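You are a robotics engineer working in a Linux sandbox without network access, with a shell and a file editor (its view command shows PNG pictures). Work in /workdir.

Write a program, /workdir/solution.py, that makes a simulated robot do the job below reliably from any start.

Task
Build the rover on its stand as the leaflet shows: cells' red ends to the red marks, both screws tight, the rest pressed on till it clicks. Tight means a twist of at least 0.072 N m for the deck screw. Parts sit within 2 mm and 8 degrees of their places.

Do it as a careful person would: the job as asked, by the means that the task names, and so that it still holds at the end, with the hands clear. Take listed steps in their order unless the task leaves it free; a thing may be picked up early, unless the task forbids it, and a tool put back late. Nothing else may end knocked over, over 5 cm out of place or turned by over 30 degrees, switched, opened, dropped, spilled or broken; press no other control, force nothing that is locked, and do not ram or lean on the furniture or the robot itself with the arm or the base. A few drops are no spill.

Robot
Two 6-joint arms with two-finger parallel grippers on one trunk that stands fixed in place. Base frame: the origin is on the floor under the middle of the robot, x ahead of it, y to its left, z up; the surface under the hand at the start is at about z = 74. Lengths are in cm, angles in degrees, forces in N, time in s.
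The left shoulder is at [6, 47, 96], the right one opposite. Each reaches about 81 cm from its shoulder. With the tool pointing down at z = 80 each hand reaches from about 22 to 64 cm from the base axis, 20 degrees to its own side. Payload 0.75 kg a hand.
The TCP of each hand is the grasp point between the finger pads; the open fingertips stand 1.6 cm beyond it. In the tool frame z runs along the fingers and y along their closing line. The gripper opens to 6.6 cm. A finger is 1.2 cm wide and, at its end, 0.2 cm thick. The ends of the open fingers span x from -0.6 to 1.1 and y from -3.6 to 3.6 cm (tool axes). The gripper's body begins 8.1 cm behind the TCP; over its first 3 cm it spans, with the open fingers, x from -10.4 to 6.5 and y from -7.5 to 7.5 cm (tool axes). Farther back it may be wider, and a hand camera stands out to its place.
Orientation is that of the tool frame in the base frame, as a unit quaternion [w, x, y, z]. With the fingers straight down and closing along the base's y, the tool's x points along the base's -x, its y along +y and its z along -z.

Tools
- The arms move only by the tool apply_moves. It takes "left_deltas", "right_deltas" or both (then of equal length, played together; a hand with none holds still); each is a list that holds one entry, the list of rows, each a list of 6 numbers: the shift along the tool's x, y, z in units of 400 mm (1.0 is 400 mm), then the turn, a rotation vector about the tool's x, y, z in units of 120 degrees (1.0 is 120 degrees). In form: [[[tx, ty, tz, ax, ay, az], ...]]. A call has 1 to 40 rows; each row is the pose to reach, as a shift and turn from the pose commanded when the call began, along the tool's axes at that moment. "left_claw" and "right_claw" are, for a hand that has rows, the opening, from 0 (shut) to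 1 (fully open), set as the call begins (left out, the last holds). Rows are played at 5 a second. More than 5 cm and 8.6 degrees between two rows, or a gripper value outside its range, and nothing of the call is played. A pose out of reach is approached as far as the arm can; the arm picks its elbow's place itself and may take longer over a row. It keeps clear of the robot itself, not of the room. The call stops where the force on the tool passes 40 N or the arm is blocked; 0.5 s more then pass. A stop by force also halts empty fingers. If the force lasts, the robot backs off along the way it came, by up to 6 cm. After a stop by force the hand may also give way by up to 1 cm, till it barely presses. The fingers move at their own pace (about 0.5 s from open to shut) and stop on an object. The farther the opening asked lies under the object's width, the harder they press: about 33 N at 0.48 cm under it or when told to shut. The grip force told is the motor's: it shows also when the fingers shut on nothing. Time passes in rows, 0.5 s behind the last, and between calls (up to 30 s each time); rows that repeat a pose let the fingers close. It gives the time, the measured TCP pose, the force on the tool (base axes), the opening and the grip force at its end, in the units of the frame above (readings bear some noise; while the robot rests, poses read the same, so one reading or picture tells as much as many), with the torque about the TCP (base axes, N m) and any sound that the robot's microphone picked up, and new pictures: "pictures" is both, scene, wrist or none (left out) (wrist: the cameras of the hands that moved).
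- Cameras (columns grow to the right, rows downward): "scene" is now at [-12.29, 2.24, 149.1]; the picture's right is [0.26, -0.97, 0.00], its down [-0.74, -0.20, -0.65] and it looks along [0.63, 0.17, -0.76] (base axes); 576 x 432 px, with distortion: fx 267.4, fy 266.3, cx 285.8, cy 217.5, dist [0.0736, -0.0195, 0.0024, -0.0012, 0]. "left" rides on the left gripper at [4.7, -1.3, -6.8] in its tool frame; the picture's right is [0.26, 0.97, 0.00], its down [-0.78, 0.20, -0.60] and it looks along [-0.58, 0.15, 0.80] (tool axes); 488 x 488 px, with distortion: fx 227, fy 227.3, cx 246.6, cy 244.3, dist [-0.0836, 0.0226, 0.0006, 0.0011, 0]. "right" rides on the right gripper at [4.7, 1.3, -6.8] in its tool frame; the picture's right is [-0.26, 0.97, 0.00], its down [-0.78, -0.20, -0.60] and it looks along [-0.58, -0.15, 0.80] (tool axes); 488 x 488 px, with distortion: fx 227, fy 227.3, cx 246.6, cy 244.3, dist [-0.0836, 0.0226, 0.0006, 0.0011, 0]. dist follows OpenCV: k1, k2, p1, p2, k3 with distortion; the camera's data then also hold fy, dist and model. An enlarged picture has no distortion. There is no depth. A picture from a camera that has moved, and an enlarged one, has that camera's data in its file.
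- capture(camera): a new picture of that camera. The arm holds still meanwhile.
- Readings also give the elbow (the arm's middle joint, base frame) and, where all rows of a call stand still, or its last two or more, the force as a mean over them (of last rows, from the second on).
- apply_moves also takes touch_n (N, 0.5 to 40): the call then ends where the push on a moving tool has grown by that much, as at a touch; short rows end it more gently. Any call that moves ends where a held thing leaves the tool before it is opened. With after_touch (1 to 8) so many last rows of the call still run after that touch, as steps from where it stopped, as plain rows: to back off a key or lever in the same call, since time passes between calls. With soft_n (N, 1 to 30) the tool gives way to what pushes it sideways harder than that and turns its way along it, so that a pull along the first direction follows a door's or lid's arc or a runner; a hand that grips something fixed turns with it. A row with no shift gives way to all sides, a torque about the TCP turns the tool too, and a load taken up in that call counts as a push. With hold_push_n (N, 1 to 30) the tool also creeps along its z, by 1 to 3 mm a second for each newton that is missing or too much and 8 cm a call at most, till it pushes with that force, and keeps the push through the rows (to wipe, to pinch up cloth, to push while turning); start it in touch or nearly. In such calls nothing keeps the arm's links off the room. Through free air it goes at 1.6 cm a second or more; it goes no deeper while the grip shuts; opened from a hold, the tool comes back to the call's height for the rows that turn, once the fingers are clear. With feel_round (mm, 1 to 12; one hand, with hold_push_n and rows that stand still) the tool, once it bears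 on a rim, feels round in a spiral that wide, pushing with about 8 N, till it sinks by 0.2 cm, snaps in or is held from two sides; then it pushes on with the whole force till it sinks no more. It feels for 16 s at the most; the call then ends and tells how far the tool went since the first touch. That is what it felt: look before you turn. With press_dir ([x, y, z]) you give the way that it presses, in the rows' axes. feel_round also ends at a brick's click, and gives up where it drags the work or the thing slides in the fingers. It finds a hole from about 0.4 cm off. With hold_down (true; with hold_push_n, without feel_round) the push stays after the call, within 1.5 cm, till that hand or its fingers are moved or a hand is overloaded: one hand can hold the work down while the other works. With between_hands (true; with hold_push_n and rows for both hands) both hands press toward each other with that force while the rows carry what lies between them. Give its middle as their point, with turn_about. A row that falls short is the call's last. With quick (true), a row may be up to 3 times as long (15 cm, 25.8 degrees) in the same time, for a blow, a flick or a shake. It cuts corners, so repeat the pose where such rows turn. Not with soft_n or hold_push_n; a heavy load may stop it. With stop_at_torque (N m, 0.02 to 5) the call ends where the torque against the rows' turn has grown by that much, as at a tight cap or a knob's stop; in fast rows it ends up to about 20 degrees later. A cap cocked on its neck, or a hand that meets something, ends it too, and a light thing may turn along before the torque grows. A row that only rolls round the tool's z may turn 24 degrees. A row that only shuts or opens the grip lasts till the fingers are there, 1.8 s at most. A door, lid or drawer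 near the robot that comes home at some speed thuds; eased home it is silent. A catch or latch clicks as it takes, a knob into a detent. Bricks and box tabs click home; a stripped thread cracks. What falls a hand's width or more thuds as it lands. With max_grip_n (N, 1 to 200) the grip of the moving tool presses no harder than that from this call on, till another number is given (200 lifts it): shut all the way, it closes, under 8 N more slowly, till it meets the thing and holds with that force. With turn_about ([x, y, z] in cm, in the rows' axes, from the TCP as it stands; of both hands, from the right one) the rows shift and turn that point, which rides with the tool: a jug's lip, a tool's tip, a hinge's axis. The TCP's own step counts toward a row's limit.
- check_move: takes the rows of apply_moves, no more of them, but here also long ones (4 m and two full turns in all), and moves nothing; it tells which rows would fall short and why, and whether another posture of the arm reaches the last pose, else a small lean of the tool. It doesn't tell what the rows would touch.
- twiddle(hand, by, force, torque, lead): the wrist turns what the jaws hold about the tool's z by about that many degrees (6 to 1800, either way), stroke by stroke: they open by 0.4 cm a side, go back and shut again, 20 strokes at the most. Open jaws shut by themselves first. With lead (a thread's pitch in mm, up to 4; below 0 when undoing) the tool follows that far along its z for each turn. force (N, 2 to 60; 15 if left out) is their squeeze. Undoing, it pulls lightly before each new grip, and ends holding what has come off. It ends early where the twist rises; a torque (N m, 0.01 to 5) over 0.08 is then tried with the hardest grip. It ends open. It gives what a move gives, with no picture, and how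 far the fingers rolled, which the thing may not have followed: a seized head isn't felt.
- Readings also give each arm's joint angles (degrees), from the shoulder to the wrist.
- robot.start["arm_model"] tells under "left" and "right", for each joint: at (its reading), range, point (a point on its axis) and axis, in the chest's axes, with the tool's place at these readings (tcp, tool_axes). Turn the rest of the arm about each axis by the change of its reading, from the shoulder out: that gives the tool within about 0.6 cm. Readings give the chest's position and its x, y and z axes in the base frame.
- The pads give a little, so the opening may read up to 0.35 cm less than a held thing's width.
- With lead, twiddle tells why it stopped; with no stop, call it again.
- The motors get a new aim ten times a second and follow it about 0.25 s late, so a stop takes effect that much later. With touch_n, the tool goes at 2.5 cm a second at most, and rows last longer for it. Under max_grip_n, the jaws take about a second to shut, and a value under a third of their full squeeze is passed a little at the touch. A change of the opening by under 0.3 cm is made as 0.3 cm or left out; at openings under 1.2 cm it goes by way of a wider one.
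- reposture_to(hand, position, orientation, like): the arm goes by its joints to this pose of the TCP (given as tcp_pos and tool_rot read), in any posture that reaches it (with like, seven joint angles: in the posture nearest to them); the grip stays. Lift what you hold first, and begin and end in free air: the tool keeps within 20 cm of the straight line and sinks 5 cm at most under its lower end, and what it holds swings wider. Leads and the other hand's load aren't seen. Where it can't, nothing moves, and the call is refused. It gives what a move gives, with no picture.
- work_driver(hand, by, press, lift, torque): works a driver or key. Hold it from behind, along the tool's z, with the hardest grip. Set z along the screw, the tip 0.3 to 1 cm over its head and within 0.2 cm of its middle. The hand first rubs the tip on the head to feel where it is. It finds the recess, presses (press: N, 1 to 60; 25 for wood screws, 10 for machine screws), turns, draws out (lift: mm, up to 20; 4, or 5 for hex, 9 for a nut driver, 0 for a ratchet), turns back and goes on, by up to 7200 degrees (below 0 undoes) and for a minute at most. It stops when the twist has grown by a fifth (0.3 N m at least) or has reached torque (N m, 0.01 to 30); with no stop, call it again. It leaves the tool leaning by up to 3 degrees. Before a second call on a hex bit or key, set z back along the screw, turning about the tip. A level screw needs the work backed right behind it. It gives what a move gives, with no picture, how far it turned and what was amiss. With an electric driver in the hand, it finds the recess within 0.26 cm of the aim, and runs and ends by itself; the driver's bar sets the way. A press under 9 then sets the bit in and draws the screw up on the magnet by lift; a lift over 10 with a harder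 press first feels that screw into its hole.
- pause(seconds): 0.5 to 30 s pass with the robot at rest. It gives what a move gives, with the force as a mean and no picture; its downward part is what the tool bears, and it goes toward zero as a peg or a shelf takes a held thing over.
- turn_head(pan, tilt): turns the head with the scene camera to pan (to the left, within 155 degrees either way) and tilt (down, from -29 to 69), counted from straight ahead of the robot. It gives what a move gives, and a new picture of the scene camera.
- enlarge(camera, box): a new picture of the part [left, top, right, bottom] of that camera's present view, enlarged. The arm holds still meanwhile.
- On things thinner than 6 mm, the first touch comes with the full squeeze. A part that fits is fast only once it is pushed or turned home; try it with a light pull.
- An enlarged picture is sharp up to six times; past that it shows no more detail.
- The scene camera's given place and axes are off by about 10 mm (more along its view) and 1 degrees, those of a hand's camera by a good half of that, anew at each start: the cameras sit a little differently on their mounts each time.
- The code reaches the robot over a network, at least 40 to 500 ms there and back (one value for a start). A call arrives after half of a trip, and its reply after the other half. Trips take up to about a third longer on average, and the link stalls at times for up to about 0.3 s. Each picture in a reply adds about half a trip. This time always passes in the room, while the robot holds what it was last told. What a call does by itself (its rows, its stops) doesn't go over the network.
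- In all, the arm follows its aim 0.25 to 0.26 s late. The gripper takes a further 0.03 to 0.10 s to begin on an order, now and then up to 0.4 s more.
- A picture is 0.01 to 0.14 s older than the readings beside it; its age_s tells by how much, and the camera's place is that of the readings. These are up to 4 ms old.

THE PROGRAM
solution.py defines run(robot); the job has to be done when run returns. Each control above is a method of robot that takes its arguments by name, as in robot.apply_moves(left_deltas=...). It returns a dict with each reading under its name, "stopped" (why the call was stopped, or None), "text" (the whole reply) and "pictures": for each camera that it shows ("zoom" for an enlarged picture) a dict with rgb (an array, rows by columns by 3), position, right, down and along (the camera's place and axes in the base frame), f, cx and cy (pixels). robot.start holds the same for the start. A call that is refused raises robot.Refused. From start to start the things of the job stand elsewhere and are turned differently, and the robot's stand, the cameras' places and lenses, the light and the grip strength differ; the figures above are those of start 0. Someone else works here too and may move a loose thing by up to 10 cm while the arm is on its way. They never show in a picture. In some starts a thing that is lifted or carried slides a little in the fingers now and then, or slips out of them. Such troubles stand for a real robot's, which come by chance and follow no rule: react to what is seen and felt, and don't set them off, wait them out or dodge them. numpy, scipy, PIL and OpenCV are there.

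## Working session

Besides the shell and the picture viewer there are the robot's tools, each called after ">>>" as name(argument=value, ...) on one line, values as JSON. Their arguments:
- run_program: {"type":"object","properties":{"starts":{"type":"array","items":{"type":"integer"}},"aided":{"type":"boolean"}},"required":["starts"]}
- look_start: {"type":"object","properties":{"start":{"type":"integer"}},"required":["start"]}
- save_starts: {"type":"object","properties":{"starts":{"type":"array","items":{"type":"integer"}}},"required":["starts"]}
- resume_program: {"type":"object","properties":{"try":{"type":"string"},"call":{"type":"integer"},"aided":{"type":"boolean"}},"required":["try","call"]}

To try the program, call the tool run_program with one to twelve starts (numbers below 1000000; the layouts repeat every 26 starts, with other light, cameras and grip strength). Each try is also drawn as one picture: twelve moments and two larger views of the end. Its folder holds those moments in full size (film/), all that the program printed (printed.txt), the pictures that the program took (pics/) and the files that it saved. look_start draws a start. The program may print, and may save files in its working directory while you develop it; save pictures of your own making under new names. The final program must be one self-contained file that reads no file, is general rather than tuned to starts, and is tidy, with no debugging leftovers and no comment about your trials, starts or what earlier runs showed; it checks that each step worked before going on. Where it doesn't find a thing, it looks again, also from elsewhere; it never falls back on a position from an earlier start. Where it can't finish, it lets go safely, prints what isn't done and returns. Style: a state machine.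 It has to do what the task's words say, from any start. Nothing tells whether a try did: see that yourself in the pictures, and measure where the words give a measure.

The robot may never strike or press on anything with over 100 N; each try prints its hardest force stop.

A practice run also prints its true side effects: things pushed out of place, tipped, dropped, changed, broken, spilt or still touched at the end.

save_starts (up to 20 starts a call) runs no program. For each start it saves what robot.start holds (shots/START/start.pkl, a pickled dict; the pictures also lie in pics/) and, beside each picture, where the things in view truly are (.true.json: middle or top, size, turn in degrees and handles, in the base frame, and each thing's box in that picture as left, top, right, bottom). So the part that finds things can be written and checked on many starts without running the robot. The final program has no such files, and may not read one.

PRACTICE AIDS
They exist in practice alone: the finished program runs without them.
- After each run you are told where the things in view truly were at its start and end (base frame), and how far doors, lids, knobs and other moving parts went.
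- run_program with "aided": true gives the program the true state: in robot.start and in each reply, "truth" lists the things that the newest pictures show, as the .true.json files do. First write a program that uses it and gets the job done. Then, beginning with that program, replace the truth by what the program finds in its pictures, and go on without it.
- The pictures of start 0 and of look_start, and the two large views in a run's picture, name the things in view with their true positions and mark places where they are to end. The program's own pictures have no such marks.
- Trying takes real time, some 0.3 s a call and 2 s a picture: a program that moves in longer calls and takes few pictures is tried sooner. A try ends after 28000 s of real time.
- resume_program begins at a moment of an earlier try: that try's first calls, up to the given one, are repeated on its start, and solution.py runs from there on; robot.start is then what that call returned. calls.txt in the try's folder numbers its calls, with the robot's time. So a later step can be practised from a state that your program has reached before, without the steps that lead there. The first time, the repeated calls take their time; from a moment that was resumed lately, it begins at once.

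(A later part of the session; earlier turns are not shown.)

```bash
cd /workdir && ls && wc -l src/* && cat dev/mk.sh && cat dev/n.sh && ls runs 2>/dev/null | tail -5; ls | head -50
```

```text
dev
mont.py
pics
runs
shots
solution.py
src
start0
v
   172 src/a_core.py
   157 src/b_geom.py
   206 src/c_shapes.py
   401 src/d_vision.py
   283 src/e_arm.py
   393 src/f_bench.py
   459 src/g_plan.py
   630 src/h_job.py
  2701 total
#!/bin/bash
# mk.sh [dev files...] -> solution.py
cd /workdir; cat src/*.py $(for f in "$@"; do echo dev/$f.py; done) > solution.py; python3 -c "import ast;ast.parse(open('solution.py').read())" && wc -l solution.py
#!/bin/bash
# n.sh RUN [from-pattern [to-pattern]] : brief notes ; P=1 keeps picture lines
f=$(ls -d /workdir/runs/$1*|head -1)/notes.txt
sed -E 's/ +/ /g; s/\[ /[/g; s/ \]/]/g; s/([0-9])\. /\1 /g; s/([0-9])\.\]/\1]/g; s/\b0\./\./g; s/ w[0-9]+ / /; s/array//; s/np.float[0-9]+//; s/Trouble//' $f | sed -n "/${2:-.}/,/${3:-ZZZ}/p" | { [ -n "$P" ] && cat || grep -v '^ #'; } | grep -v '^choose\|^carry t\|^check t\|^recover t\|^set_down t' | sed -E 's/^CK call /CK/' | sed -E "s/ F \[[^]]*\]//; s/apply_moves //; s/ direct True//" | cut -c1-130 | awk '/^(pick|hunt|poke)/{printf "\n"} {printf "%s;",$0}'; echo
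034_start2
034_start3
035_start1
036_start3
037_start0
dev
mont.py
pics
runs
shots
solution.py
src
start0
v
```

```bash
cd /workdir && cat src/h_job.py
```

```text
# ---------------------------------------------------------------- the job

MEDIUM, CREEP = (1.2, 4.0), (0.3, 2.0)
PUSHES, MOST_FORCE = (8, 13, 16, 20, 24, 27), 32  # N
DRIVING_PUSHES = (4, 8, 12, 12, 12, 12, 15, 15, 15)
PATIENCE = 10  # failures in a row


class Search:
    """Where, across its way, a fit may really be; every try that catches makes its surroundings less likely."""

    PLACES = np.array(list(itertools.product(np.linspace(-0.4, 0.4, 41), repeat=2)))

    def __init__(self, way, scale=1.0):
        self.across, self.scale = np.linalg.svd(way[None])[2][1:], scale
        self.chances = (1 + (self.PLACES ** 2).sum(1) / 0.16 ** 2) ** -2

    def best(self):
        return self.scale * self.PLACES[ndimage.gaussian_filter(self.chances.reshape(41, 41), 3).argmax()] @ self.across

    def missed(self, offset):
        self.chances *= 1 - 0.6 * np.exp(-((self.PLACES - self.across @ offset / self.scale) ** 2).sum(1) / 0.11 ** 2)


class Job:
    """A state machine: each state is a method that does one step, checks it, and gives the next state."""

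    def __init__(self, robot):
        self.robot, self.bench, self.todo = robot, Bench(robot), list(SEATS)
        self.arm, self.plan, self.failures, self.shunned = self.bench.arms[0], None, 0, []
        self.last_seen, self.sought, self.undone, self.grip_width = {}, [], [], 0
        self.slack_screws, self.mirages = [], []

    def run(self, state=None):
        state = state or self.survey
        while state:
            try:
                state = state()
            except (Trouble, self.robot.Refused) as trouble:
                print(f"{state.__name__}: {trouble}")
                self.failures += 1
                state = self.recover if self.failures < PATIENCE + 3 else None
        self.undone += ["a screw is not tight"] * len(self.slack_screws)
        for line in self.undone + [f"the {seat.kind} is not fitted" for seat in self.todo]:
            print("Not done:", line)

    def use(self, arm):
        """Makes an arm the one at work; the other is parked."""
        self.bench.park(self.bench.other(arm))
        self.arm = arm
        return arm

    def face(self, point, distances):
        """Brings the nearer hand's camera to bear on a point. Gives the arm, or None if neither can do that."""
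        bench = self.bench
        for arm in sorted(bench.arms, key=lambda arm: norm(SHOULDER[arm.hand] - point) + 15 * arm.parked):
            if len(bench.viewpoints(arm, point, distances)):
                bench.go_and_face(self.use(arm), point, distances)
                return arm
        return None

    def lose(self, part):
        self.last_seen[part.kind] = part.centre
        self.bench.loose = [other for other in self.bench.loose if other is not part]

    def survey(self):
        bench = self.bench
        for arm in bench.arms:
            bench.park(arm)
        self.robot.turn_head(pan=0, tilt=52)
        view = bench.overview()
        bench.find_station(view)
        bench.survey(view)
        return self.calibrate

    def calibrate(self):
        """Each arm learns its errors from views of its fingers and of the chassis, then checks the parts on its side."""
        bench = self.bench
        for arm in bench.arms:
            self.use(arm)
            for opening in (FULL_OPENING, 3.5, 2.0):
                arm.set_opening(opening)
                bench.see_fingers(arm)
            arm.set_opening(FULL_OPENING)
            middle = bench.rover[:3, 3]
            bench.go_and_face(arm, middle, (14, 18))
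            postures, visited = bench.viewpoints(arm, middle, (9, 13)), []
            for _ in range(10):
                if bench.see_rover(arm):
                    visited.append(arm.joints)
                if len(visited) == 6:
                    break
                apart = np.linalg.norm(postures[:, None] - np.array(visited + [arm.joints]), axis=2).min(1)
                best = (np.minimum(apart, 80) - 0.2 * np.linalg.norm(postures - arm.joints, axis=1)).argmax()
                bench.go(arm, postures[best])
                postures = np.delete(postures, best, 0)
            if len(visited) < 3:
                raise Trouble(f"the {arm.hand} hand's camera does not show the chassis")
            self.inspect([part for part in bench.loose if (part.centre[1] > 0) == (arm.hand == "left")], arm)
        bench.fixtures[:3], bench.calibrated = bench.body(), True
        return self.choose

    def inspect(self, parts, arm=None):
        """Takes a close look at parts, and strikes off those that aren't there."""
        bench, distances = self.bench, (10, 14, 18)
        while parts := [part for part in parts if not part.inspected and part in bench.loose]:
            part = min(parts, key=lambda part: norm(part.centre - self.arm.tips()[:3, 3]))
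            if arm and len(bench.viewpoints(arm, part.centre, distances)):
                bench.go_and_face(arm, part.centre, distances)
            elif arm or not self.face(part.centre, distances):
                self.lose(part)
                continue
            for other in parts:
                x, y, z = apply(inv(self.arm.eye()), other.centre)
                if other is part or (np.hypot(x, y) < 0.7 * z and z < 24):
                    bench.see_part(self.arm, other, 2.5)
            if not part.inspected:
                self.lose(part)

    def later_obstacles(self, part):
        """What will be on the bench when a part's turn comes."""
        bench, kinds = self.bench, [seat.kind for seat in self.todo]
        earlier = self.todo[:kinds.index(part.kind) + kinds.count(part.kind) - 1]
        gone = [other for other in bench.loose if other.kind in kinds[:kinds.index(part.kind)]]
        return bench.things(gone) + [Thing(seat.kind, bench.rover @ seat.pose) for seat in earlier]

    def choose(self):
        """Decides what comes next: to find a missing part, to shift one that will be hard to get at, or to fit one."""
        if self.arm.load is self.bench.driver:
            return self.drive if self.slack_screws and self.failures not in (4, PATIENCE - 2) else self.return_driver
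        if not self.todo or self.failures >= PATIENCE:
            return self.finish
        bench, seat = self.bench, self.todo[0]
        if self.slack_screws and seat.kind != "screw" and self.failures < PATIENCE - 2:
            return self.take_driver
        self.inspect(bench.loose)
        for kind in (other.kind for other in self.todo):
            if bench.missing(kind) > 0 and (kind == seat.kind or kind not in self.sought):
                self.sought.append(kind)
                return self.hunt
        for part in bench.loose:
            if not part.vetted and part.shifts < 2 and part.kind in (other.kind for other in self.todo):
                cost = pick_cost(bench, part, self.later_obstacles(part))
                if cost > AWKWARD:
                    self.plan = shift_plan(bench, part)
                    if self.plan.cost + 2 < cost:
                        return self.pick
                part.vetted = True
        parts = [part for part in bench.loose if part.kind == seat.kind]
        parts = [part for part in parts if part.perched] or parts
        try:
            self.plan = best_plan(bench, parts, seat, self.shunned)
        except Trouble:
            self.mirages += [parts[0].centre] * (self.failures % 3 > 0)
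            self.lose(parts[0])
            raise
        return self.pick

    def hunt(self):
        """Looks for a missing part: where it was last, then from the head, then all over the table with the hands."""
        bench, kind = self.bench, self.sought[-1]

        def confirmed(candidates):
            for part in candidates:
                if any(norm(part.centre - place) < 1.5 for place in self.mirages):
                    continue
                bench.loose.append(part)
                self.inspect([part])
                if part in bench.loose:
                    return True
            return False

        def scan(place):
            arm = self.face(place, (14, 18))
            if not arm:
                return False
            view = arm.camera.look(arm.eye(), place[None], 11)
            return (confirmed(bench.candidates(view, kind, 2, RESTS[kind], 0.55, arm.fingers()))
                    or confirmed(bench.perched_candidates(view, kind, arm.fingers())))

        def from_the_head():
            for arm in bench.arms:
                bench.park(arm)
            return confirmed(bench.candidates(bench.overview(), kind, 3, RESTS[kind], 0.5))

        last = self.last_seen.get(kind, apply(bench.rover, 10 * EY)) * [1, 1, 0] + (TABLE_TOP + 2) * EZ
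        grid = np.array(list(itertools.product(range(26, 72, 14), range(-63, 64, 14), [TABLE_TOP + 1])), float)
        grid = sorted(grid[bench.inside(grid) > -8], key=lambda place: norm(place - last))
        if scan(last) or from_the_head() or any(map(scan, grid)):
            self.sought = [other for other in self.sought if other != kind]
        elif kind == self.todo[0].kind:
            self.mirages = []
            raise Trouble(f"the {kind} is nowhere to be seen")
        return self.choose

    def touch_table(self, tips):
        """Lowers the fingertips from near a pose onto the table, and learns their height from that."""
        arm = self.arm
        down = shift(0, 0, -over_table(tips, arm.opening)) @ tips
        arm.slide(shift(0, 0, -0.15) @ down, CREEP, free=False)
        arm.push(down, 0 * EZ, -3 * EZ, np.zeros(3), 2)
        note('  touch', over_table(arm.tips(), arm.opening).round(2))
        arm.touches(lambda state: arm.tips(None, state), np.zeros(3), -EZ, over_table(arm.tips(), arm.opening))

    def pick(self):
        bench, plan, arm, part = self.bench, self.plan, self.use(self.plan.arm), self.plan.part
        tips = part.pose @ plan.pick
        self.shunned.append(plan.grasp)
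        bench.go(arm, arm.solve(backed(tips, way_in(tips))), plan.opening)
        part.inspected = False
        for share in (0.35, 0):
            if not bench.see_part(arm, part, 0.8) and not part.inspected:
                raise Trouble(f"the {part.kind} is not where it was")
            tips = part.pose @ plan.pick
            arm.slide(backed(tips, share * way_in(tips)), MEDIUM if share else SLOW)
        arm.settle(tips, (0.1, 1))
        for _ in range(3 if part.kind == "screw" and not part.perched else 0):
            self.touch_table(tips)
            bench.see_part(arm, part, 0.5)
            tips = part.pose @ plan.pick
            note('  off', (tips - arm.tips())[:3, 3])
            if abs((tips - arm.tips())[:2, 3] @ unit(tips[:2, 0])) < 0.15:
                break
            arm.slide(shift(0, 0, 0.4) @ arm.tips())
            arm.settle(shift(0, 0, 0.15) @ tips)
        part.inspected = False
        arm.set_opening(0)
        if not (-0.4 < arm.opening - plan.width < 0.15 if plan.width else arm.opening > 0.15):
            raise Trouble(f"the grip on the {part.kind} is {arm.opening} cm wide, which doesn't fit")
        self.shunned.pop()
        arm.carry(part, shift(*(inv(arm.tips()) @ tips)[:3, 3] * [1, 0, 1]) @ inv(plan.grasp))
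        self.grip_width = arm.opening
        bench.loose.remove(part)
        arm.slide(shift(0, 0, 2.5) @ arm.tips(), (0.8, 3))
        return self.carry if plan.width else self.set_down

    def see_load(self, view=None):
        """Finds how the part sits in the fingers, where it may have slid."""
        bench, arm = self.bench, self.arm
        if not bench.see_load(arm, view) and not bench.see_load(arm, None, SLID_DOUBTS):
            raise Trouble(f"the {arm.load.kind} can't be made out in the fingers")

    def carry(self):
        """Brings the part over its goal; if the way it is held doesn't allow for that goal, another is planned."""
        bench, arm, seat = self.bench, self.arm, self.todo[0]

        def lead_in():
            return bench.rover[:3, :3] @ seat.way * (seat.stroke + 1.5) if self.plan.direct else -2.5 * EZ

        self.see_load()
        for _ in range(3):
            tips = self.plan.goal @ inv(arm.held())
            if hand_costs(arm, tips, arm.opening + RELEASE_SLACK, bench.things(), lead_in(), HELD_GIVE, RELEASE_SLACK) == np.inf:
                self.plan = best_plan(bench, [arm.load], seat, self.shunned)
            if not self.plan.direct:
                return self.set_down
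            before = arm.held()
            bench.go(arm, arm.solve(backed(self.plan.goal @ inv(before), lead_in())))
            self.see_load()
            if path_lengths(np.array([before, arm.held()]), 0.3, 4)[0] < 1:
                return self.insert
        raise Trouble(f"the {seat.kind} does not stay put in the fingers")

    def release(self, slack):
        """Opens the fingers a little and draws the hand back."""
        arm = self.arm
        arm.relax()
        if arm.shut and arm.opening > 0.2:
            arm.set_opening(arm.opening + slack + 0.1)
        arm.carry(None)
        tips = arm.tips()
        arm.slide(backed(tips, way_in(tips)), MEDIUM)

    def set_down(self):
        """Puts the part down on the table."""
        bench, arm, part, plan = self.bench, self.arm, self.arm.load, self.plan
        bench.go(arm, arm.solve(shift(0, 0, 2.5) @ plan.goal @ inv(arm.held())))
        if plan.width:
            self.see_load()
        arm.slide(shift(0, 0, -0.05) @ plan.goal @ inv(arm.held()), free=False)
        part.pose = laid(part.kind, arm.tips() @ arm.held())
        part.perched, part.vetted, part.shifts = False, bool(plan.width), part.shifts + (not plan.width)
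        bench.loose.append(part)
        self.release(PICK_SLACK)
        bench.see_part(arm, part, 1.5)
        return self.choose

    def look_at_rover(self, arm, points):
        """Finds the rover anew, which may have slid on its stand, in a close view of some points. Gives the view."""
        bench, view = self.bench, arm.camera.look(arm.eye(), points, 2.5)
        arm.shaken(bench.rover[:3, 3])
        if not bench.see_rover(arm, view) and not bench.see_rover(arm):
            raise Trouble("the rover can't be made out")
        view.eye = arm.eye()
        return view

    def land(self, arm, tips, way):
        """Sets shut fingertips on the rover, from a little way off."""
        self.look_at_rover(arm, apply(self.bench.rover, self.bench.built.hull))
        arm.settle(backed(tips, 0.8 * way), (0.1, 1))
        arm.slide(tips, CREEP, free=False)

    def steady(self, tips, place, force):
        """Has the other hand hold the rover down, which would tip on its stand when pressed at a place. True if it does."""
        bench, arm, helper = self.bench, self.arm, self.bench.other(self.arm)
        hold, firmness = holding_pose(bench, arm, [arm.tips(), tips], arm.opening + RELEASE_SLACK, place, force)
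        note('  hold', round(firmness), firmness and apply(inv(bench.rover), hold[:3, 3]), firmness and round(angle_between(hold[:3, 2], -EZ)))
        if hold is None or self.failures >= 6:
< truncated lines 311-328 >
... thrust, pivot, before = rover @ seat.thrust, apply(tips, point), 0
        first, second = np.eye(3)[seat.way == 0]
        sizes = abs(seat.pose[:3, :3]) @ (SHAPES[seat.kind].high - SHAPES[seat.kind].low)
        rocks = [sign * axis * np.clip(14 / (sizes @ other), 1.3, 3.5)
                 for axis, other in ((first, second), (second, first)) for sign in (-1, 1)]
        for force in PUSHES:
            for rock in [0 * EZ] + (rocks + [0 * EZ] if force > PUSHES[1] else []):
                astray = norm(np.cross(apply(arm.tips(), point) - pivot, unit(thrust)))
                if "snap" in arm.heard or astray > 0.6 or (force > before and norm(arm.force) > MOST_FORCE):
                    return
                arm.push(nudged(tips, pivot, np.r_[0, 0, 0, rover @ rock]), thrust * before, thrust * force, point,
                         4 if force > before else 2)
                before = force
                if "snap" in arm.heard or not rock.any(): report(self, force)

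    def lower(self, goal, way, stroke, look, search, tries):
        """Lowers the load along a way into a fit. Where it catches on the rim, lifts it, looks again and tries beside that.

        Yields the pose meant for the fingertips whenever the load seems to have gone in."""
        arm, middle = self.arm, self.arm.load.shape.bounds.mean((0, 1)) * (self.arm.load is not self.bench.driver)

        def tips(short):
            return shift(*aside - way * short) @ goal @ inv(arm.held())

        def carried(state):
            return arm.tips(None, state) @ arm.held(state)

        def offset():
            return apply(carried(arm.state), middle) - apply(goal, middle)

        stages = [(stroke - past, lag) for past, lag in ((0.45, 0.25), (1.2, 0.5)) if stroke > past + 0.1]
        stages.append((0, np.clip(0.15 * stroke, min(0.35, 0.6 * stroke), 0.8)))
        for attempt in range(tries):
            aside = search.best()
            arm.slide(tips(stroke + 0.35))
            look(attempt > 0)
            arm.settle(tips(stroke + 0.3), (0.045, 0.5))
            search.missed(offset())
            report(self, f'aim {(100 * self.bench.rover[:3, :3].T @ aside).round().astype(int)}', goal)
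            for short, lag in stages:
                arm.slide(tips(short), CREEP, free=False)
                if not short and arm.load.kind != "screw":
                    arm.push(tips(0), way * 0, way * 3, apply(arm.held(), middle), 2)
                report(self, round(short, 2), goal)
                if -offset() @ way > short + lag and "snap" not in arm.heard:
                    break
            else:
                yield tips(0)
            gap = -offset() @ way
            arm.relax()
            if abs(gap - stroke) < 0.3:
                arm.touches(carried, middle, way, gap - stroke)
            arm.slide(shift(*way * (-offset() @ way - stroke - 0.4)) @ arm.tips())

    def insert(self):
        """Brings the part into its seat, presses it home if it is one that clicks, and lets go."""
        bench, arm, part, seat, goal = self.bench, self.arm, self.arm.load, self.todo[0], self.plan.goal
        way, spot = bench.rover[:3, :3] @ seat.way, seat.spots[0]

        def look(after_catch):
            view = self.look_at_rover(arm, apply(goal, part.shape.hull))
            if after_catch:
                self.see_load(view if part.shape.radius > 2 else None)

        self.look_at_rover(arm, apply(bench.rover, bench.built.hull))
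        firm = not seat.tips_rover or self.steady(goal @ inv(arm.held()), apply(goal, spot), seat.burden)
        arm.heard = ""
        for tips in self.lower(goal, way, seat.stroke, look, Search(way), 16):
            if seat.clicks and firm:
                self.press(tips, apply(arm.held(), spot))
            gap = (apply(goal, spot) - apply(arm.tips() @ arm.held(), spot)) @ way
            if "snap" in arm.heard or gap < 0.6 * seat.stroke:
                break
        else:
            self.shunned.append(inv(arm.held()))
            self.plan = Shift(bench, part, arm)
            raise Trouble(f"the {part.kind} does not go into its place")
        part.pose, part.perched = bench.rover @ seat.pose, True
        bench.loose.append(part)
        self.release(RELEASE_SLACK)
        return self.check

    def check(self):
        """Looks whether the part that was put in is in its place."""
        bench, arm, seat, part = self.bench, self.arm, self.todo[0], self.plan.part
        goal, clicked = bench.rover @ seat.pose, "snap" in arm.heard
        view = self.look_at_rover(arm, apply(goal, part.shape.hull))
        fit = locate(view, part.shape, [goal], 0.7, (0.15, 0.15, 0.15, 3, 3, 3), bench.hiding(arm) + drawn(bench.things([part])))
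        note('  check', clicked, fit and (round(fit.score, 2), log6(inv(goal) @ fit.pose)))
        if not clicked and (not fit or fit.score < 0.45 or path_lengths(np.array([goal, fit.pose]), 0.45, 8)[0] > 1):
            part.inspected = False
            raise Trouble(f"the {part.kind} is not in its place")
        return self.poke if seat.clicks and not clicked else self.advance

    def poke(self):
        """Presses the part home with shut fingertips."""
        bench, seat = self.bench, self.todo[0]
        way = bench.rover[:3, :3] @ seat.way
        for spot in apply(bench.rover @ seat.pose, seat.spots[1:] if len(seat.spots) > 1 else seat.spots):
            self.ease_off()
            arm, tips = poking_pose(bench, seat, spot)
            if arm:
                bench.go(self.use(arm), arm.solve(backed(tips, 2 * way)), 0)
                if seat.tips_rover:
                    self.steady(tips, spot, seat.burden)
                arm.heard = ""
                self.land(arm, tips, way)
                self.poking = tips
                self.press(tips, np.zeros(3))
                arm.relax()
                arm.slide(backed(tips, 2.5 * way), MEDIUM)
                if "snap" in arm.heard:
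                    return self.advance
        self.undone.append(f"the {seat.kind} has not clicked")
        return self.advance

    def advance(self):
        seat = self.todo.pop(0)
        self.bench.loose.remove(self.plan.part)
        self.bench.add_to_rover(Thing(seat.kind, self.bench.rover @ seat.pose))
        self.slack_screws += self.bench.fitted[-1:] if seat.kind == "screw" else []
        self.failures, self.shunned = 0, []
        self.ease_off()
        return self.choose

    def take_driver(self):
        """Takes the driver out of its holder."""
        bench, driver = self.bench, self.bench.driver
        arm = self.face(driver.centre, (16, 20))
        if not arm or not bench.see_part(arm, driver, 2.5):
            raise Trouble("the driver is not where it was")
        bench.see_part(arm, bench.holder, 1.0)
        arm, grasp = driver_grasp(bench, [screw.pose[:3, 3] for screw in self.slack_screws])
        tips = driver.pose @ grasp
        bench.go(self.use(arm), arm.solve(backed(tips, 2 * way_in(tips))), FULL_OPENING)
        for share in (1, 0):
            if not bench.see_part(arm, driver, 1.0):
                raise Trouble("the driver is not where it was")
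            bench.see_part(arm, bench.holder, 1.0)
            tips = driver.pose @ grasp
            arm.slide(backed(tips, share * way_in(tips)), MEDIUM)
        arm.settle(tips, (0.1, 1))
        arm.set_opening(0)
        if abs(arm.opening - DRIVER_WIDTH) > 0.4:
            raise Trouble(f"the grip on the driver is {arm.opening} cm wide, which doesn't fit")
        arm.carry(driver, inv(grasp))
        arm.weight, self.grip_width = DRIVER_WEIGHT, arm.opening
        bench.fixtures.remove(driver)
        arm.slide(shift(0, 0, DRIVER_LIFT) @ arm.tips(), (0.8, 3))
        return self.choose

    def see_driver(self):
        """Finds how the driver sits in the fingers."""
        self.see_load()
        self.arm.carry(self.arm.load, self.arm.held(), GRIP_DOUBTS)
        self.bench.see_bit(self.arm)

    def watch_bit(self, head):
        """Has the other hand's camera look at the bit, which is over a screw's head, from two sides."""
        bench, arm, helper = self.bench, self.arm, self.bench.other(self.arm)
        postures = bench.viewpoints(helper, head, (5, 8, 11), (20, 40, 55, 70))
        sights, seen_from = unit((helper.tips(postures) @ helper.mount)[:, :3, 3] - head), []
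        costs = 3 * ramp(sights[:, 2] - 0.6) + 0.3 * bench.random.random(len(postures))
        for _ in range(min(4, len(postures))):
            alike = sum(abs(unit(sights[:, :2]) @ side) for side in seen_from)
            best = (costs + 2 * alike + np.linalg.norm(postures - helper.joints, axis=1) / 300).argmin()
            costs += np.exp(-np.linalg.norm(sights - sights[best], axis=1) / 0.2)
            bench.go(helper, postures[best])
            view = helper.camera.look(helper.eye(), np.array([head, head + 4 * EZ]), 3.5)
            helper.shaken(bench.rover[:3, 3])
            if bench.see_rover(helper) and bench.see_rover(helper, view):
                view.eye = helper.eye()
                seen_from += [unit(sights[best, :2])] if bench.watch_bit(arm, view) else []
                note('  bit', len(seen_from), bench.rover[:3, :3].T @ ((arm.tips() @ arm.held())[:3, 3] - head), sights[best])
            if len(seen_from) == 2:
                break

    def drive(self):
        """Sets the bit in a screw's head and presses, which starts the driver, till its clutch clicks."""
        bench, arm, screw = self.bench, self.arm, self.slack_screws[0]
        head = apply(screw.pose, 0.41 * EZ)
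        self.see_driver()
        goal, cost = driving_pose(bench, arm, inv(arm.held()), head)
        if cost == np.inf:
            self.failures += 1
            return self.return_driver

        def tips(height):
            return shift(*aside + height * EZ) @ goal @ inv(arm.held())

        def height():
            return (arm.tips() @ arm.held())[2, 3] - head[2]

        aside = bench.random.normal(0, 0.04 * self.failures, 3) * [1, 1, 0]
        bench.go(arm, arm.solve(tips(1.3)))
        arm.shaken(bench.rover[:3, 3])
        bench.see_rover(arm)
        self.see_driver()
        arm.settle(tips(1.0), (0.15, 0.7))
        self.watch_bit(head)
        self.steady(tips(-0.9), head, 15)
        arm.settle(tips(0.35), (0.05, 0.5))
        arm.heard = ""
        arm.slide(tips(-0.2), CREEP, free=False)
        for before, force in zip((0,) + DRIVING_PUSHES, DRIVING_PUSHES):
            clicked = "click" in arm.heard
            arm.push(tips(np.clip(height(), -1.0, 0)), -before * EZ, -force * EZ, arm.held()[:3, 3])
            report(self, force, goal)
            if clicked:
                break
        tight = "click" in arm.heard and height() < -0.1
        arm.relax()
        arm.slide(shift(0, 0, 1.3 - height()) @ arm.tips())
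        self.ease_off()
        if not tight:
            raise Trouble("the driver has not tightened the screw")
        screw.pose = shift(0, 0, -SCREW_RISE) @ screw.pose
        self.slack_screws.pop(0)
        self.failures = 0
        return self.choose

    def return_driver(self):
        """Stands the driver back in its holder."""
        bench, arm, driver, holder = self.bench, self.arm, self.bench.driver, self.bench.holder
        depth = holder.shape.high[2] - IN_HOLDER[2, 3]

        def look(_=None):
            self.see_driver()
            bench.see_part(arm, holder, 1.0)
            goal[:3, 3] = (holder.pose @ IN_HOLDER)[:3, 3]

        goal = driver.pose.copy()
        self.see_driver()
        bench.go(arm, arm.solve(shift(0, 0, depth + 1.5) @ goal @ inv(arm.held())))
        look()
        if next(self.lower(goal, -EZ, depth, look, Search(-EZ, 2.5), 10), None) is None:
            raise Trouble("the driver does not go into its holder")
        arm.weight = 0.0
        self.release(FULL_OPENING)
        bench.fixtures.append(driver)
        if not bench.see_part(arm, driver, 1.0):
            self.undone.append("the driver does not seem to stand in its holder")
        return self.choose

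    def recover(self):
        """Gets the arms into a known state, clear of things."""
        bench, arm = self.bench, self.arm
        for some in bench.arms:
            if some is arm or not some.in_step:
                some.renew_aim()
        if arm.load and arm.opening < max(self.grip_width - 0.6, 0.12):
            arm.load.pose = arm.tips() @ arm.held()
            self.lose(arm.load)
            arm.carry(None)
        if arm.load and bench.room(arm, arm.joints) < 0.5:
            arm.slide(shift(0, 0, 2) @ arm.tips())
        elif not arm.load and bench.fitted and bench.room(arm, arm.joints) < 1.5:
            self.release(PICK_SLACK)
        self.ease_off()
        if bench.askew is not None and self.failures < PATIENCE:
            return self.reseat
        if arm.load and arm.load is not bench.driver:
            if self.plan.width and self.failures % 2 and self.failures < PATIENCE:
                return self.carry
            self.plan = Shift(bench, arm.load, arm)
            if self.plan.cost < np.inf:
                return self.set_down
            raise Trouble(f"there is no place to put the {arm.load.kind} down")
        return self.choose if bench.calibrated or self.failures >= PATIENCE else self.survey

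    def reseat(self):
        """Drags the rover off the fence of its stand, on which it has come to ride."""
        bench, tipped, self.bench.askew = self.bench, self.bench.askew, None
        downhill, spots = unit(tipped[:3, 2] * [1, 1, 0]), apply(tipped @ inv(bench.rover), holding_spots(bench))
        if self.arm.load:
            bench.go(self.arm, self.arm.solve(shift(0, 0, 4) @ self.arm.tips()))
        else:
            bench.park(self.arm)
        things = bench.things() + obstacles(self.arm, self.arm.joints) * bool(self.arm.load)
        _, arm, tips, _ = pressing_pose([arm for arm in bench.arms if not arm.load], holding_spots(bench),
                                        (spots.mean(0) - spots) @ downhill, -EZ, things)
        if not arm:
            raise Trouble("there is no way to set the rover straight")
        tips = shift(*apply(tipped @ inv(bench.rover), tips[:3, 3]) - tips[:3, 3]) @ tips
        bench.go(arm, arm.solve(backed(tips, -2 * EZ)), 0)
        arm.settle(backed(tips, -0.8 * EZ), (0.1, 1))
        arm.slide(tips, CREEP, free=False)
        arm.push(tips, 0 * EZ, -5 * EZ, np.zeros(3))
        for distance in (0.3, 0.6):
            arm.push(shift(*distance * downhill) @ tips, -5 * EZ, 2 * downhill - 5 * EZ, np.zeros(3))
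            note('  drag', (arm.tips() - tips)[:3, 3], downhill, apply(inv(bench.rover), tips[:3, 3]))
        arm.relax()
        arm.slide(shift(0, 0, 2) @ arm.tips(), MEDIUM)
        self.look_at_rover(arm, apply(bench.rover, bench.built.hull))
        return self.recover

    def finish(self):
        for arm in self.bench.arms:
            self.bench.park(arm)


def run(robot):
    Job(robot).run()
```

```bash
cd /workdir && dev/mk.sh hook && sed -n 306,332p src/h_job.py && cat dev/hook.py
```

```text
2804 solution.py
        """Has the other hand hold the rover down, which would tip on its stand when pressed at a place. True if it does."""
        bench, arm, helper = self.bench, self.arm, self.bench.other(self.arm)
        hold, firmness = holding_pose(bench, arm, [arm.tips(), tips], arm.opening + RELEASE_SLACK, place, force)
        note('  hold', round(firmness), firmness and apply(inv(bench.rover), hold[:3, 3]), firmness and round(angle_between(hold[:3, 2], -EZ)))
        if hold is None or self.failures >= 6:
            return False
        bench.go(helper, helper.solve(backed(hold, -2 * EZ)), 0)
        self.land(helper, hold, -EZ)
        helper.push(hold, 0 * EZ, -firmness * EZ, np.zeros(3))
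        return True

    def ease_off(self):
        """Takes the hand away that held the rover down."""
        bench, helper = self.bench, self.bench.other(self.arm)
        if not helper.parked and bench.room(helper, helper.joints) < 1:
            helper.relax()
            helper.slide(shift(0, 0, 2) @ helper.tips(), MEDIUM)
        bench.park(helper)

    def press(self, tips, point):
        """Pushes harder and harder on a point of the fingertips' frame, and rocks the part, till there is a click."""
        arm, seat, rover = self.arm, self.todo[0], self.bench.rover[:3, :3]
        thrust, pivot, before = rover @ seat.thrust, apply(tips, point), 0
        first, second = np.eye(3)[seat.way == 0]
        sizes = abs(seat.pose[:3, :3]) @ (SHAPES[seat.kind].high - SHAPES[seat.kind].low)
        rocks = [sign * axis * np.clip(14 / (sizes @ other), 1.3, 3.5)
                 for axis, other in ((first, second), (second, first)) for sign in (-1, 1)]
# ---- development only
import pickle,time,os,traceback,re
np.set_printoptions(suppress=True,precision=2,linewidth=200)
os.makedirs('o',exist_ok=True); NOTE=open('notes.txt','w'); T0=time.time(); NPIC=[0]; NOW=[0.]; CALLS=[0]
def note(*a): print(*a,file=NOTE,flush=True)
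def show(v,g=.8): return np.ascontiguousarray((np.clip(v.image/1.15,0,1)**g*255).astype(np.uint8)[...,::-1])
def keep(v): return dict(image=v.image.astype(np.float16),focal=v.focal,centre=v.centre,eye=v.eye.copy())
def name_of(shape): return next((k for k,s in SHAPES.items() if s is shape),'fingers' if len(shape.planes)==2 else 'built')
_locate=locate; QUIET=[True]
def locate(view,shape,guesses,reach,spread,others=(),tries=3,sampled=False):
    t0=time.time(); f=_locate(view,shape,guesses,reach,spread,others,tries,sampled)
    if view.size.max()<1000 and not QUIET[0]:
        NPIC[0]+=1; n=NPIC[0]; im=show(view); t=f.pose if f else guesses[0]
        view.cover(others); s=Sketch(view,shape,t,500)
        for u in s.at: cv2.circle(im,tuple(np.round(u*8).astype(int)),5,(255,0,255),-1,cv2.LINE_AA,3)
        txt=f'{n} {name_of(shape)} {f.score if f else -1:.2f}'; cv2.putText(im,txt,(3,20),0,.7,(255,0,0),2); cv2.imwrite(f'o/{n:04d}.jpg',im)
        note('   #'+txt,f'sh{f.share if f else 0:.2f}',step_to(guesses[0],t,shape.centre),f'n{len(guesses)} r{reach:.1f} {time.time()-t0:.1f}s')
        pickle.dump(dict(jpg=cv2.imencode('.jpg',(np.clip(view.image/1.5,0,1)*255).astype(np.uint8),[1,97])[1],focal=view.focal,centre=view.centre,eye=view.eye,shape=name_of(shape),
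            guesses=np.array(guesses),reach=reach,spread=spread,pose=t,others=[(name_of(s),p) for s,p in others],opening=[a.opening for a in JOB[0].bench.arms],done=len(JOB[0].bench.fitted),rover=JOB[0].bench.rover),open(f'o/{n:04d}.pkl','wb'))
    return f
_read=Arm.read; LAST={}
def read(self,reply): NOW[0]=reply['time_s']; LAST.clear(); LAST.update(reply); _read(self,reply)
Arm.read=read
JOB=[None]
def traced(name):
    f=getattr(Job,name)
    @functools.wraps(f)
    def g(self,*a):
        if name=='choose': checkpoint(self)
        JOB[0]=self; QUIET[0]=name=='survey'; p=self.plan
        note(f'{name} t{NOW[0]:.0f} w{time.time()-T0:.0f}',self.todo[0].kind if self.todo else '',*([p.arm.hand,f'cost {p.cost:.1f} direct {p.direct} {p.part.kind} tilt {angle_between((p.part.pose@p.pick)[:3,2],-EZ):.0f}>{angle_between((p.goal@p.grasp)[:3,2],-EZ):.0f} w{p.width} at',p.part.centre.round()] if name=='pick' else []))
        try: return f(self,*a)
        except Exception as e:
            note('  !!',repr(e))
            if not isinstance(e,Trouble): traceback.print_exc()
            raise
    setattr(Job,name,g)
for _n in 'survey calibrate choose hunt pick carry set_down insert check poke take_driver drive return_driver recover reseat finish'.split():
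    if hasattr(Job,_n): traced(_n)
def report(job,force,goal=None):
    b,p=job.bench,job.plan; a=job.arm; R=b.rover; goal=p.goal if goal is None else goal; sh=SHAPES['bit' if a.load is b.driver else p.part.kind]; F=np.array(LAST[a.hand+'_wrist_force']); text=a.heard
    loc=lambda t,g:np.r_[R[:3,:3].T@step_to(g,t,sh.centre)[:3],R[:3,:3].T@step_to(g,t,sh.centre)[3:]]; I=lambda v:v.round().astype(int)
    if not a.load: note(f' P {force}',I(100*R[:3,:3].T@(a.tips()-job.poking)[:3,3]),'F',I(F),text); return
    t=a.tips()@a.held(); m=loc(t,goal); note(f' R {force}: m',I(m[:3]*100),f'{norm(m[3:]):.1f}','F',I(F),text,f'#{NPIC[0]}')
SEEN=[0,'feel',26]
_play=Arm.play; TQ=open('torque.txt','w')
def play(self,aims,opening=None,**o):
    t=_play(self,aims,opening,**o); h=self.hand
    print(HANDS.index(h),*np.r_[inverse(h,self.aim),self.joints,LAST[h+'_wrist_force'],LAST[h+'_torque']].round(3),file=TQ,flush=True); return t
Arm.play=play

import sys,types,glob,io
def brief(t): return ' | '.join(l for l in t.split('\n') if l and not re.match('(left|right)_|chest|head |time_s|(left|right) joints allow|stops so far',l))
class Proxy:
    def __init__(s,r): s.r=r; s.start=r.start; s.Refused=r.Refused
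    def __getattr__(s,n):
        f=getattr(s.r,n)
        def g(**k):
            CALLS[0]+=1; r=f(**k)
            if 'time_s' in r: NOW[0]=r['time_s']
            t=brief(r.get('text',''))
            if t and n!='enlarge': note('   >',CALLS[0],n,t[:400])
            return r
        return g
ROBOT=[None]
class Pk(pickle.Pickler):
    def persistent_id(s,o):
        if isinstance(o,Proxy): return ('robot',0)
        if isinstance(o,type) and globals().get(o.__name__) is o and o.__module__==__name__: return ('class',o.__name__)
        if isinstance(o,Shape): return next((('shape',k) for k,v in SHAPES.items() if v is o),None)
        if isinstance(o,Seat): return ('seat',SEATS.index(o))
        if isinstance(o,Plan): return ('none',0)
class Up(pickle.Unpickler):
    def persistent_load(s,p): return {'robot':lambda k:ROBOT[0],'class':lambda k:globals()[k],'shape':lambda k:SHAPES[k],'seat':lambda k:SEATS[k],'none':lambda k:None}[p[0]](p[1])
def checkpoint(job):
    with open(f'ck_{NOW[0]:.1f}.pkl','wb') as f: Pk(f).dump((job,CALLS[0],NOW[0],[a.reading for a in job.bench.arms]))
    note('CK call',CALLS[0])
def start_number():
    m=re.search(r'start(\d+)',os.getcwd()); return int(m.group(1)) if m else -1
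def get_job(robot):
    "a fresh job, or the one saved at the moment that is resumed"
    ROBOT[0]=Proxy(robot)
    if robot.start['time_s']<1: return Job(ROBOT[0]),False
    fs=sorted(glob.glob(f'/workdir/runs/*_start{start_number()}*/ck_*.pkl'),key=lambda f:abs(float(f.split('ck_')[1][:-4])-robot.start['time_s']))
    job,CALLS[0],NOW[0],_=Up(open(fs[0],'rb')).load(); note('resumed',fs[0],robot.start['time_s'],[a.reading[:3,3]-robot.start.get(a.hand+'_tcp_pos',0) for a in job.bench.arms])
    for k,v in Job(Fresh(job)).__dict__.items(): job.__dict__.setdefault(k,v)
    for t in job.bench.things(): t.__dict__.setdefault('vetted',False); t.__dict__.setdefault('shifts',0)
    for a in job.bench.arms: a.heard=''; a.force=np.zeros(3)
    if job.bench.driver.pose[2,3]>76 and job.bench.driver in job.bench.fixtures: job.bench.driver.pose=job.bench.holder.pose@IN_HOLDER
    job.bench.calibrated=True; job.bench.__dict__.setdefault("askew",None)
    if job.bench.fixtures[0].margin<3: job.bench.fixtures[:3]=job.bench.body()
    JOB[0]=job; return job,True
class Fresh:
    def __init__(s,job): s.start=pickle.load(open('/workdir/shots/0/start.pkl','rb'))
def run(robot):
    job,resumed=get_job(robot); job.run(job.choose if resumed else None)
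_print=print
def print(*a,**k):
    if k: return _print(*a,**k)
    if str(a[0]).startswith('Not done') and 'not fitted' in str(a[1]): return
    _print(str(a[0])[:70],*a[1:])
def snap(job,name,pts,margin=1.5,arm=None):
    a=arm or job.arm; v=a.camera.look(a.eye(),np.array(pts),margin); cv2.imwrite(name+'.jpg',show(v)); pickle.dump(keep(v),open(name+'.pkl','wb')); return v
```

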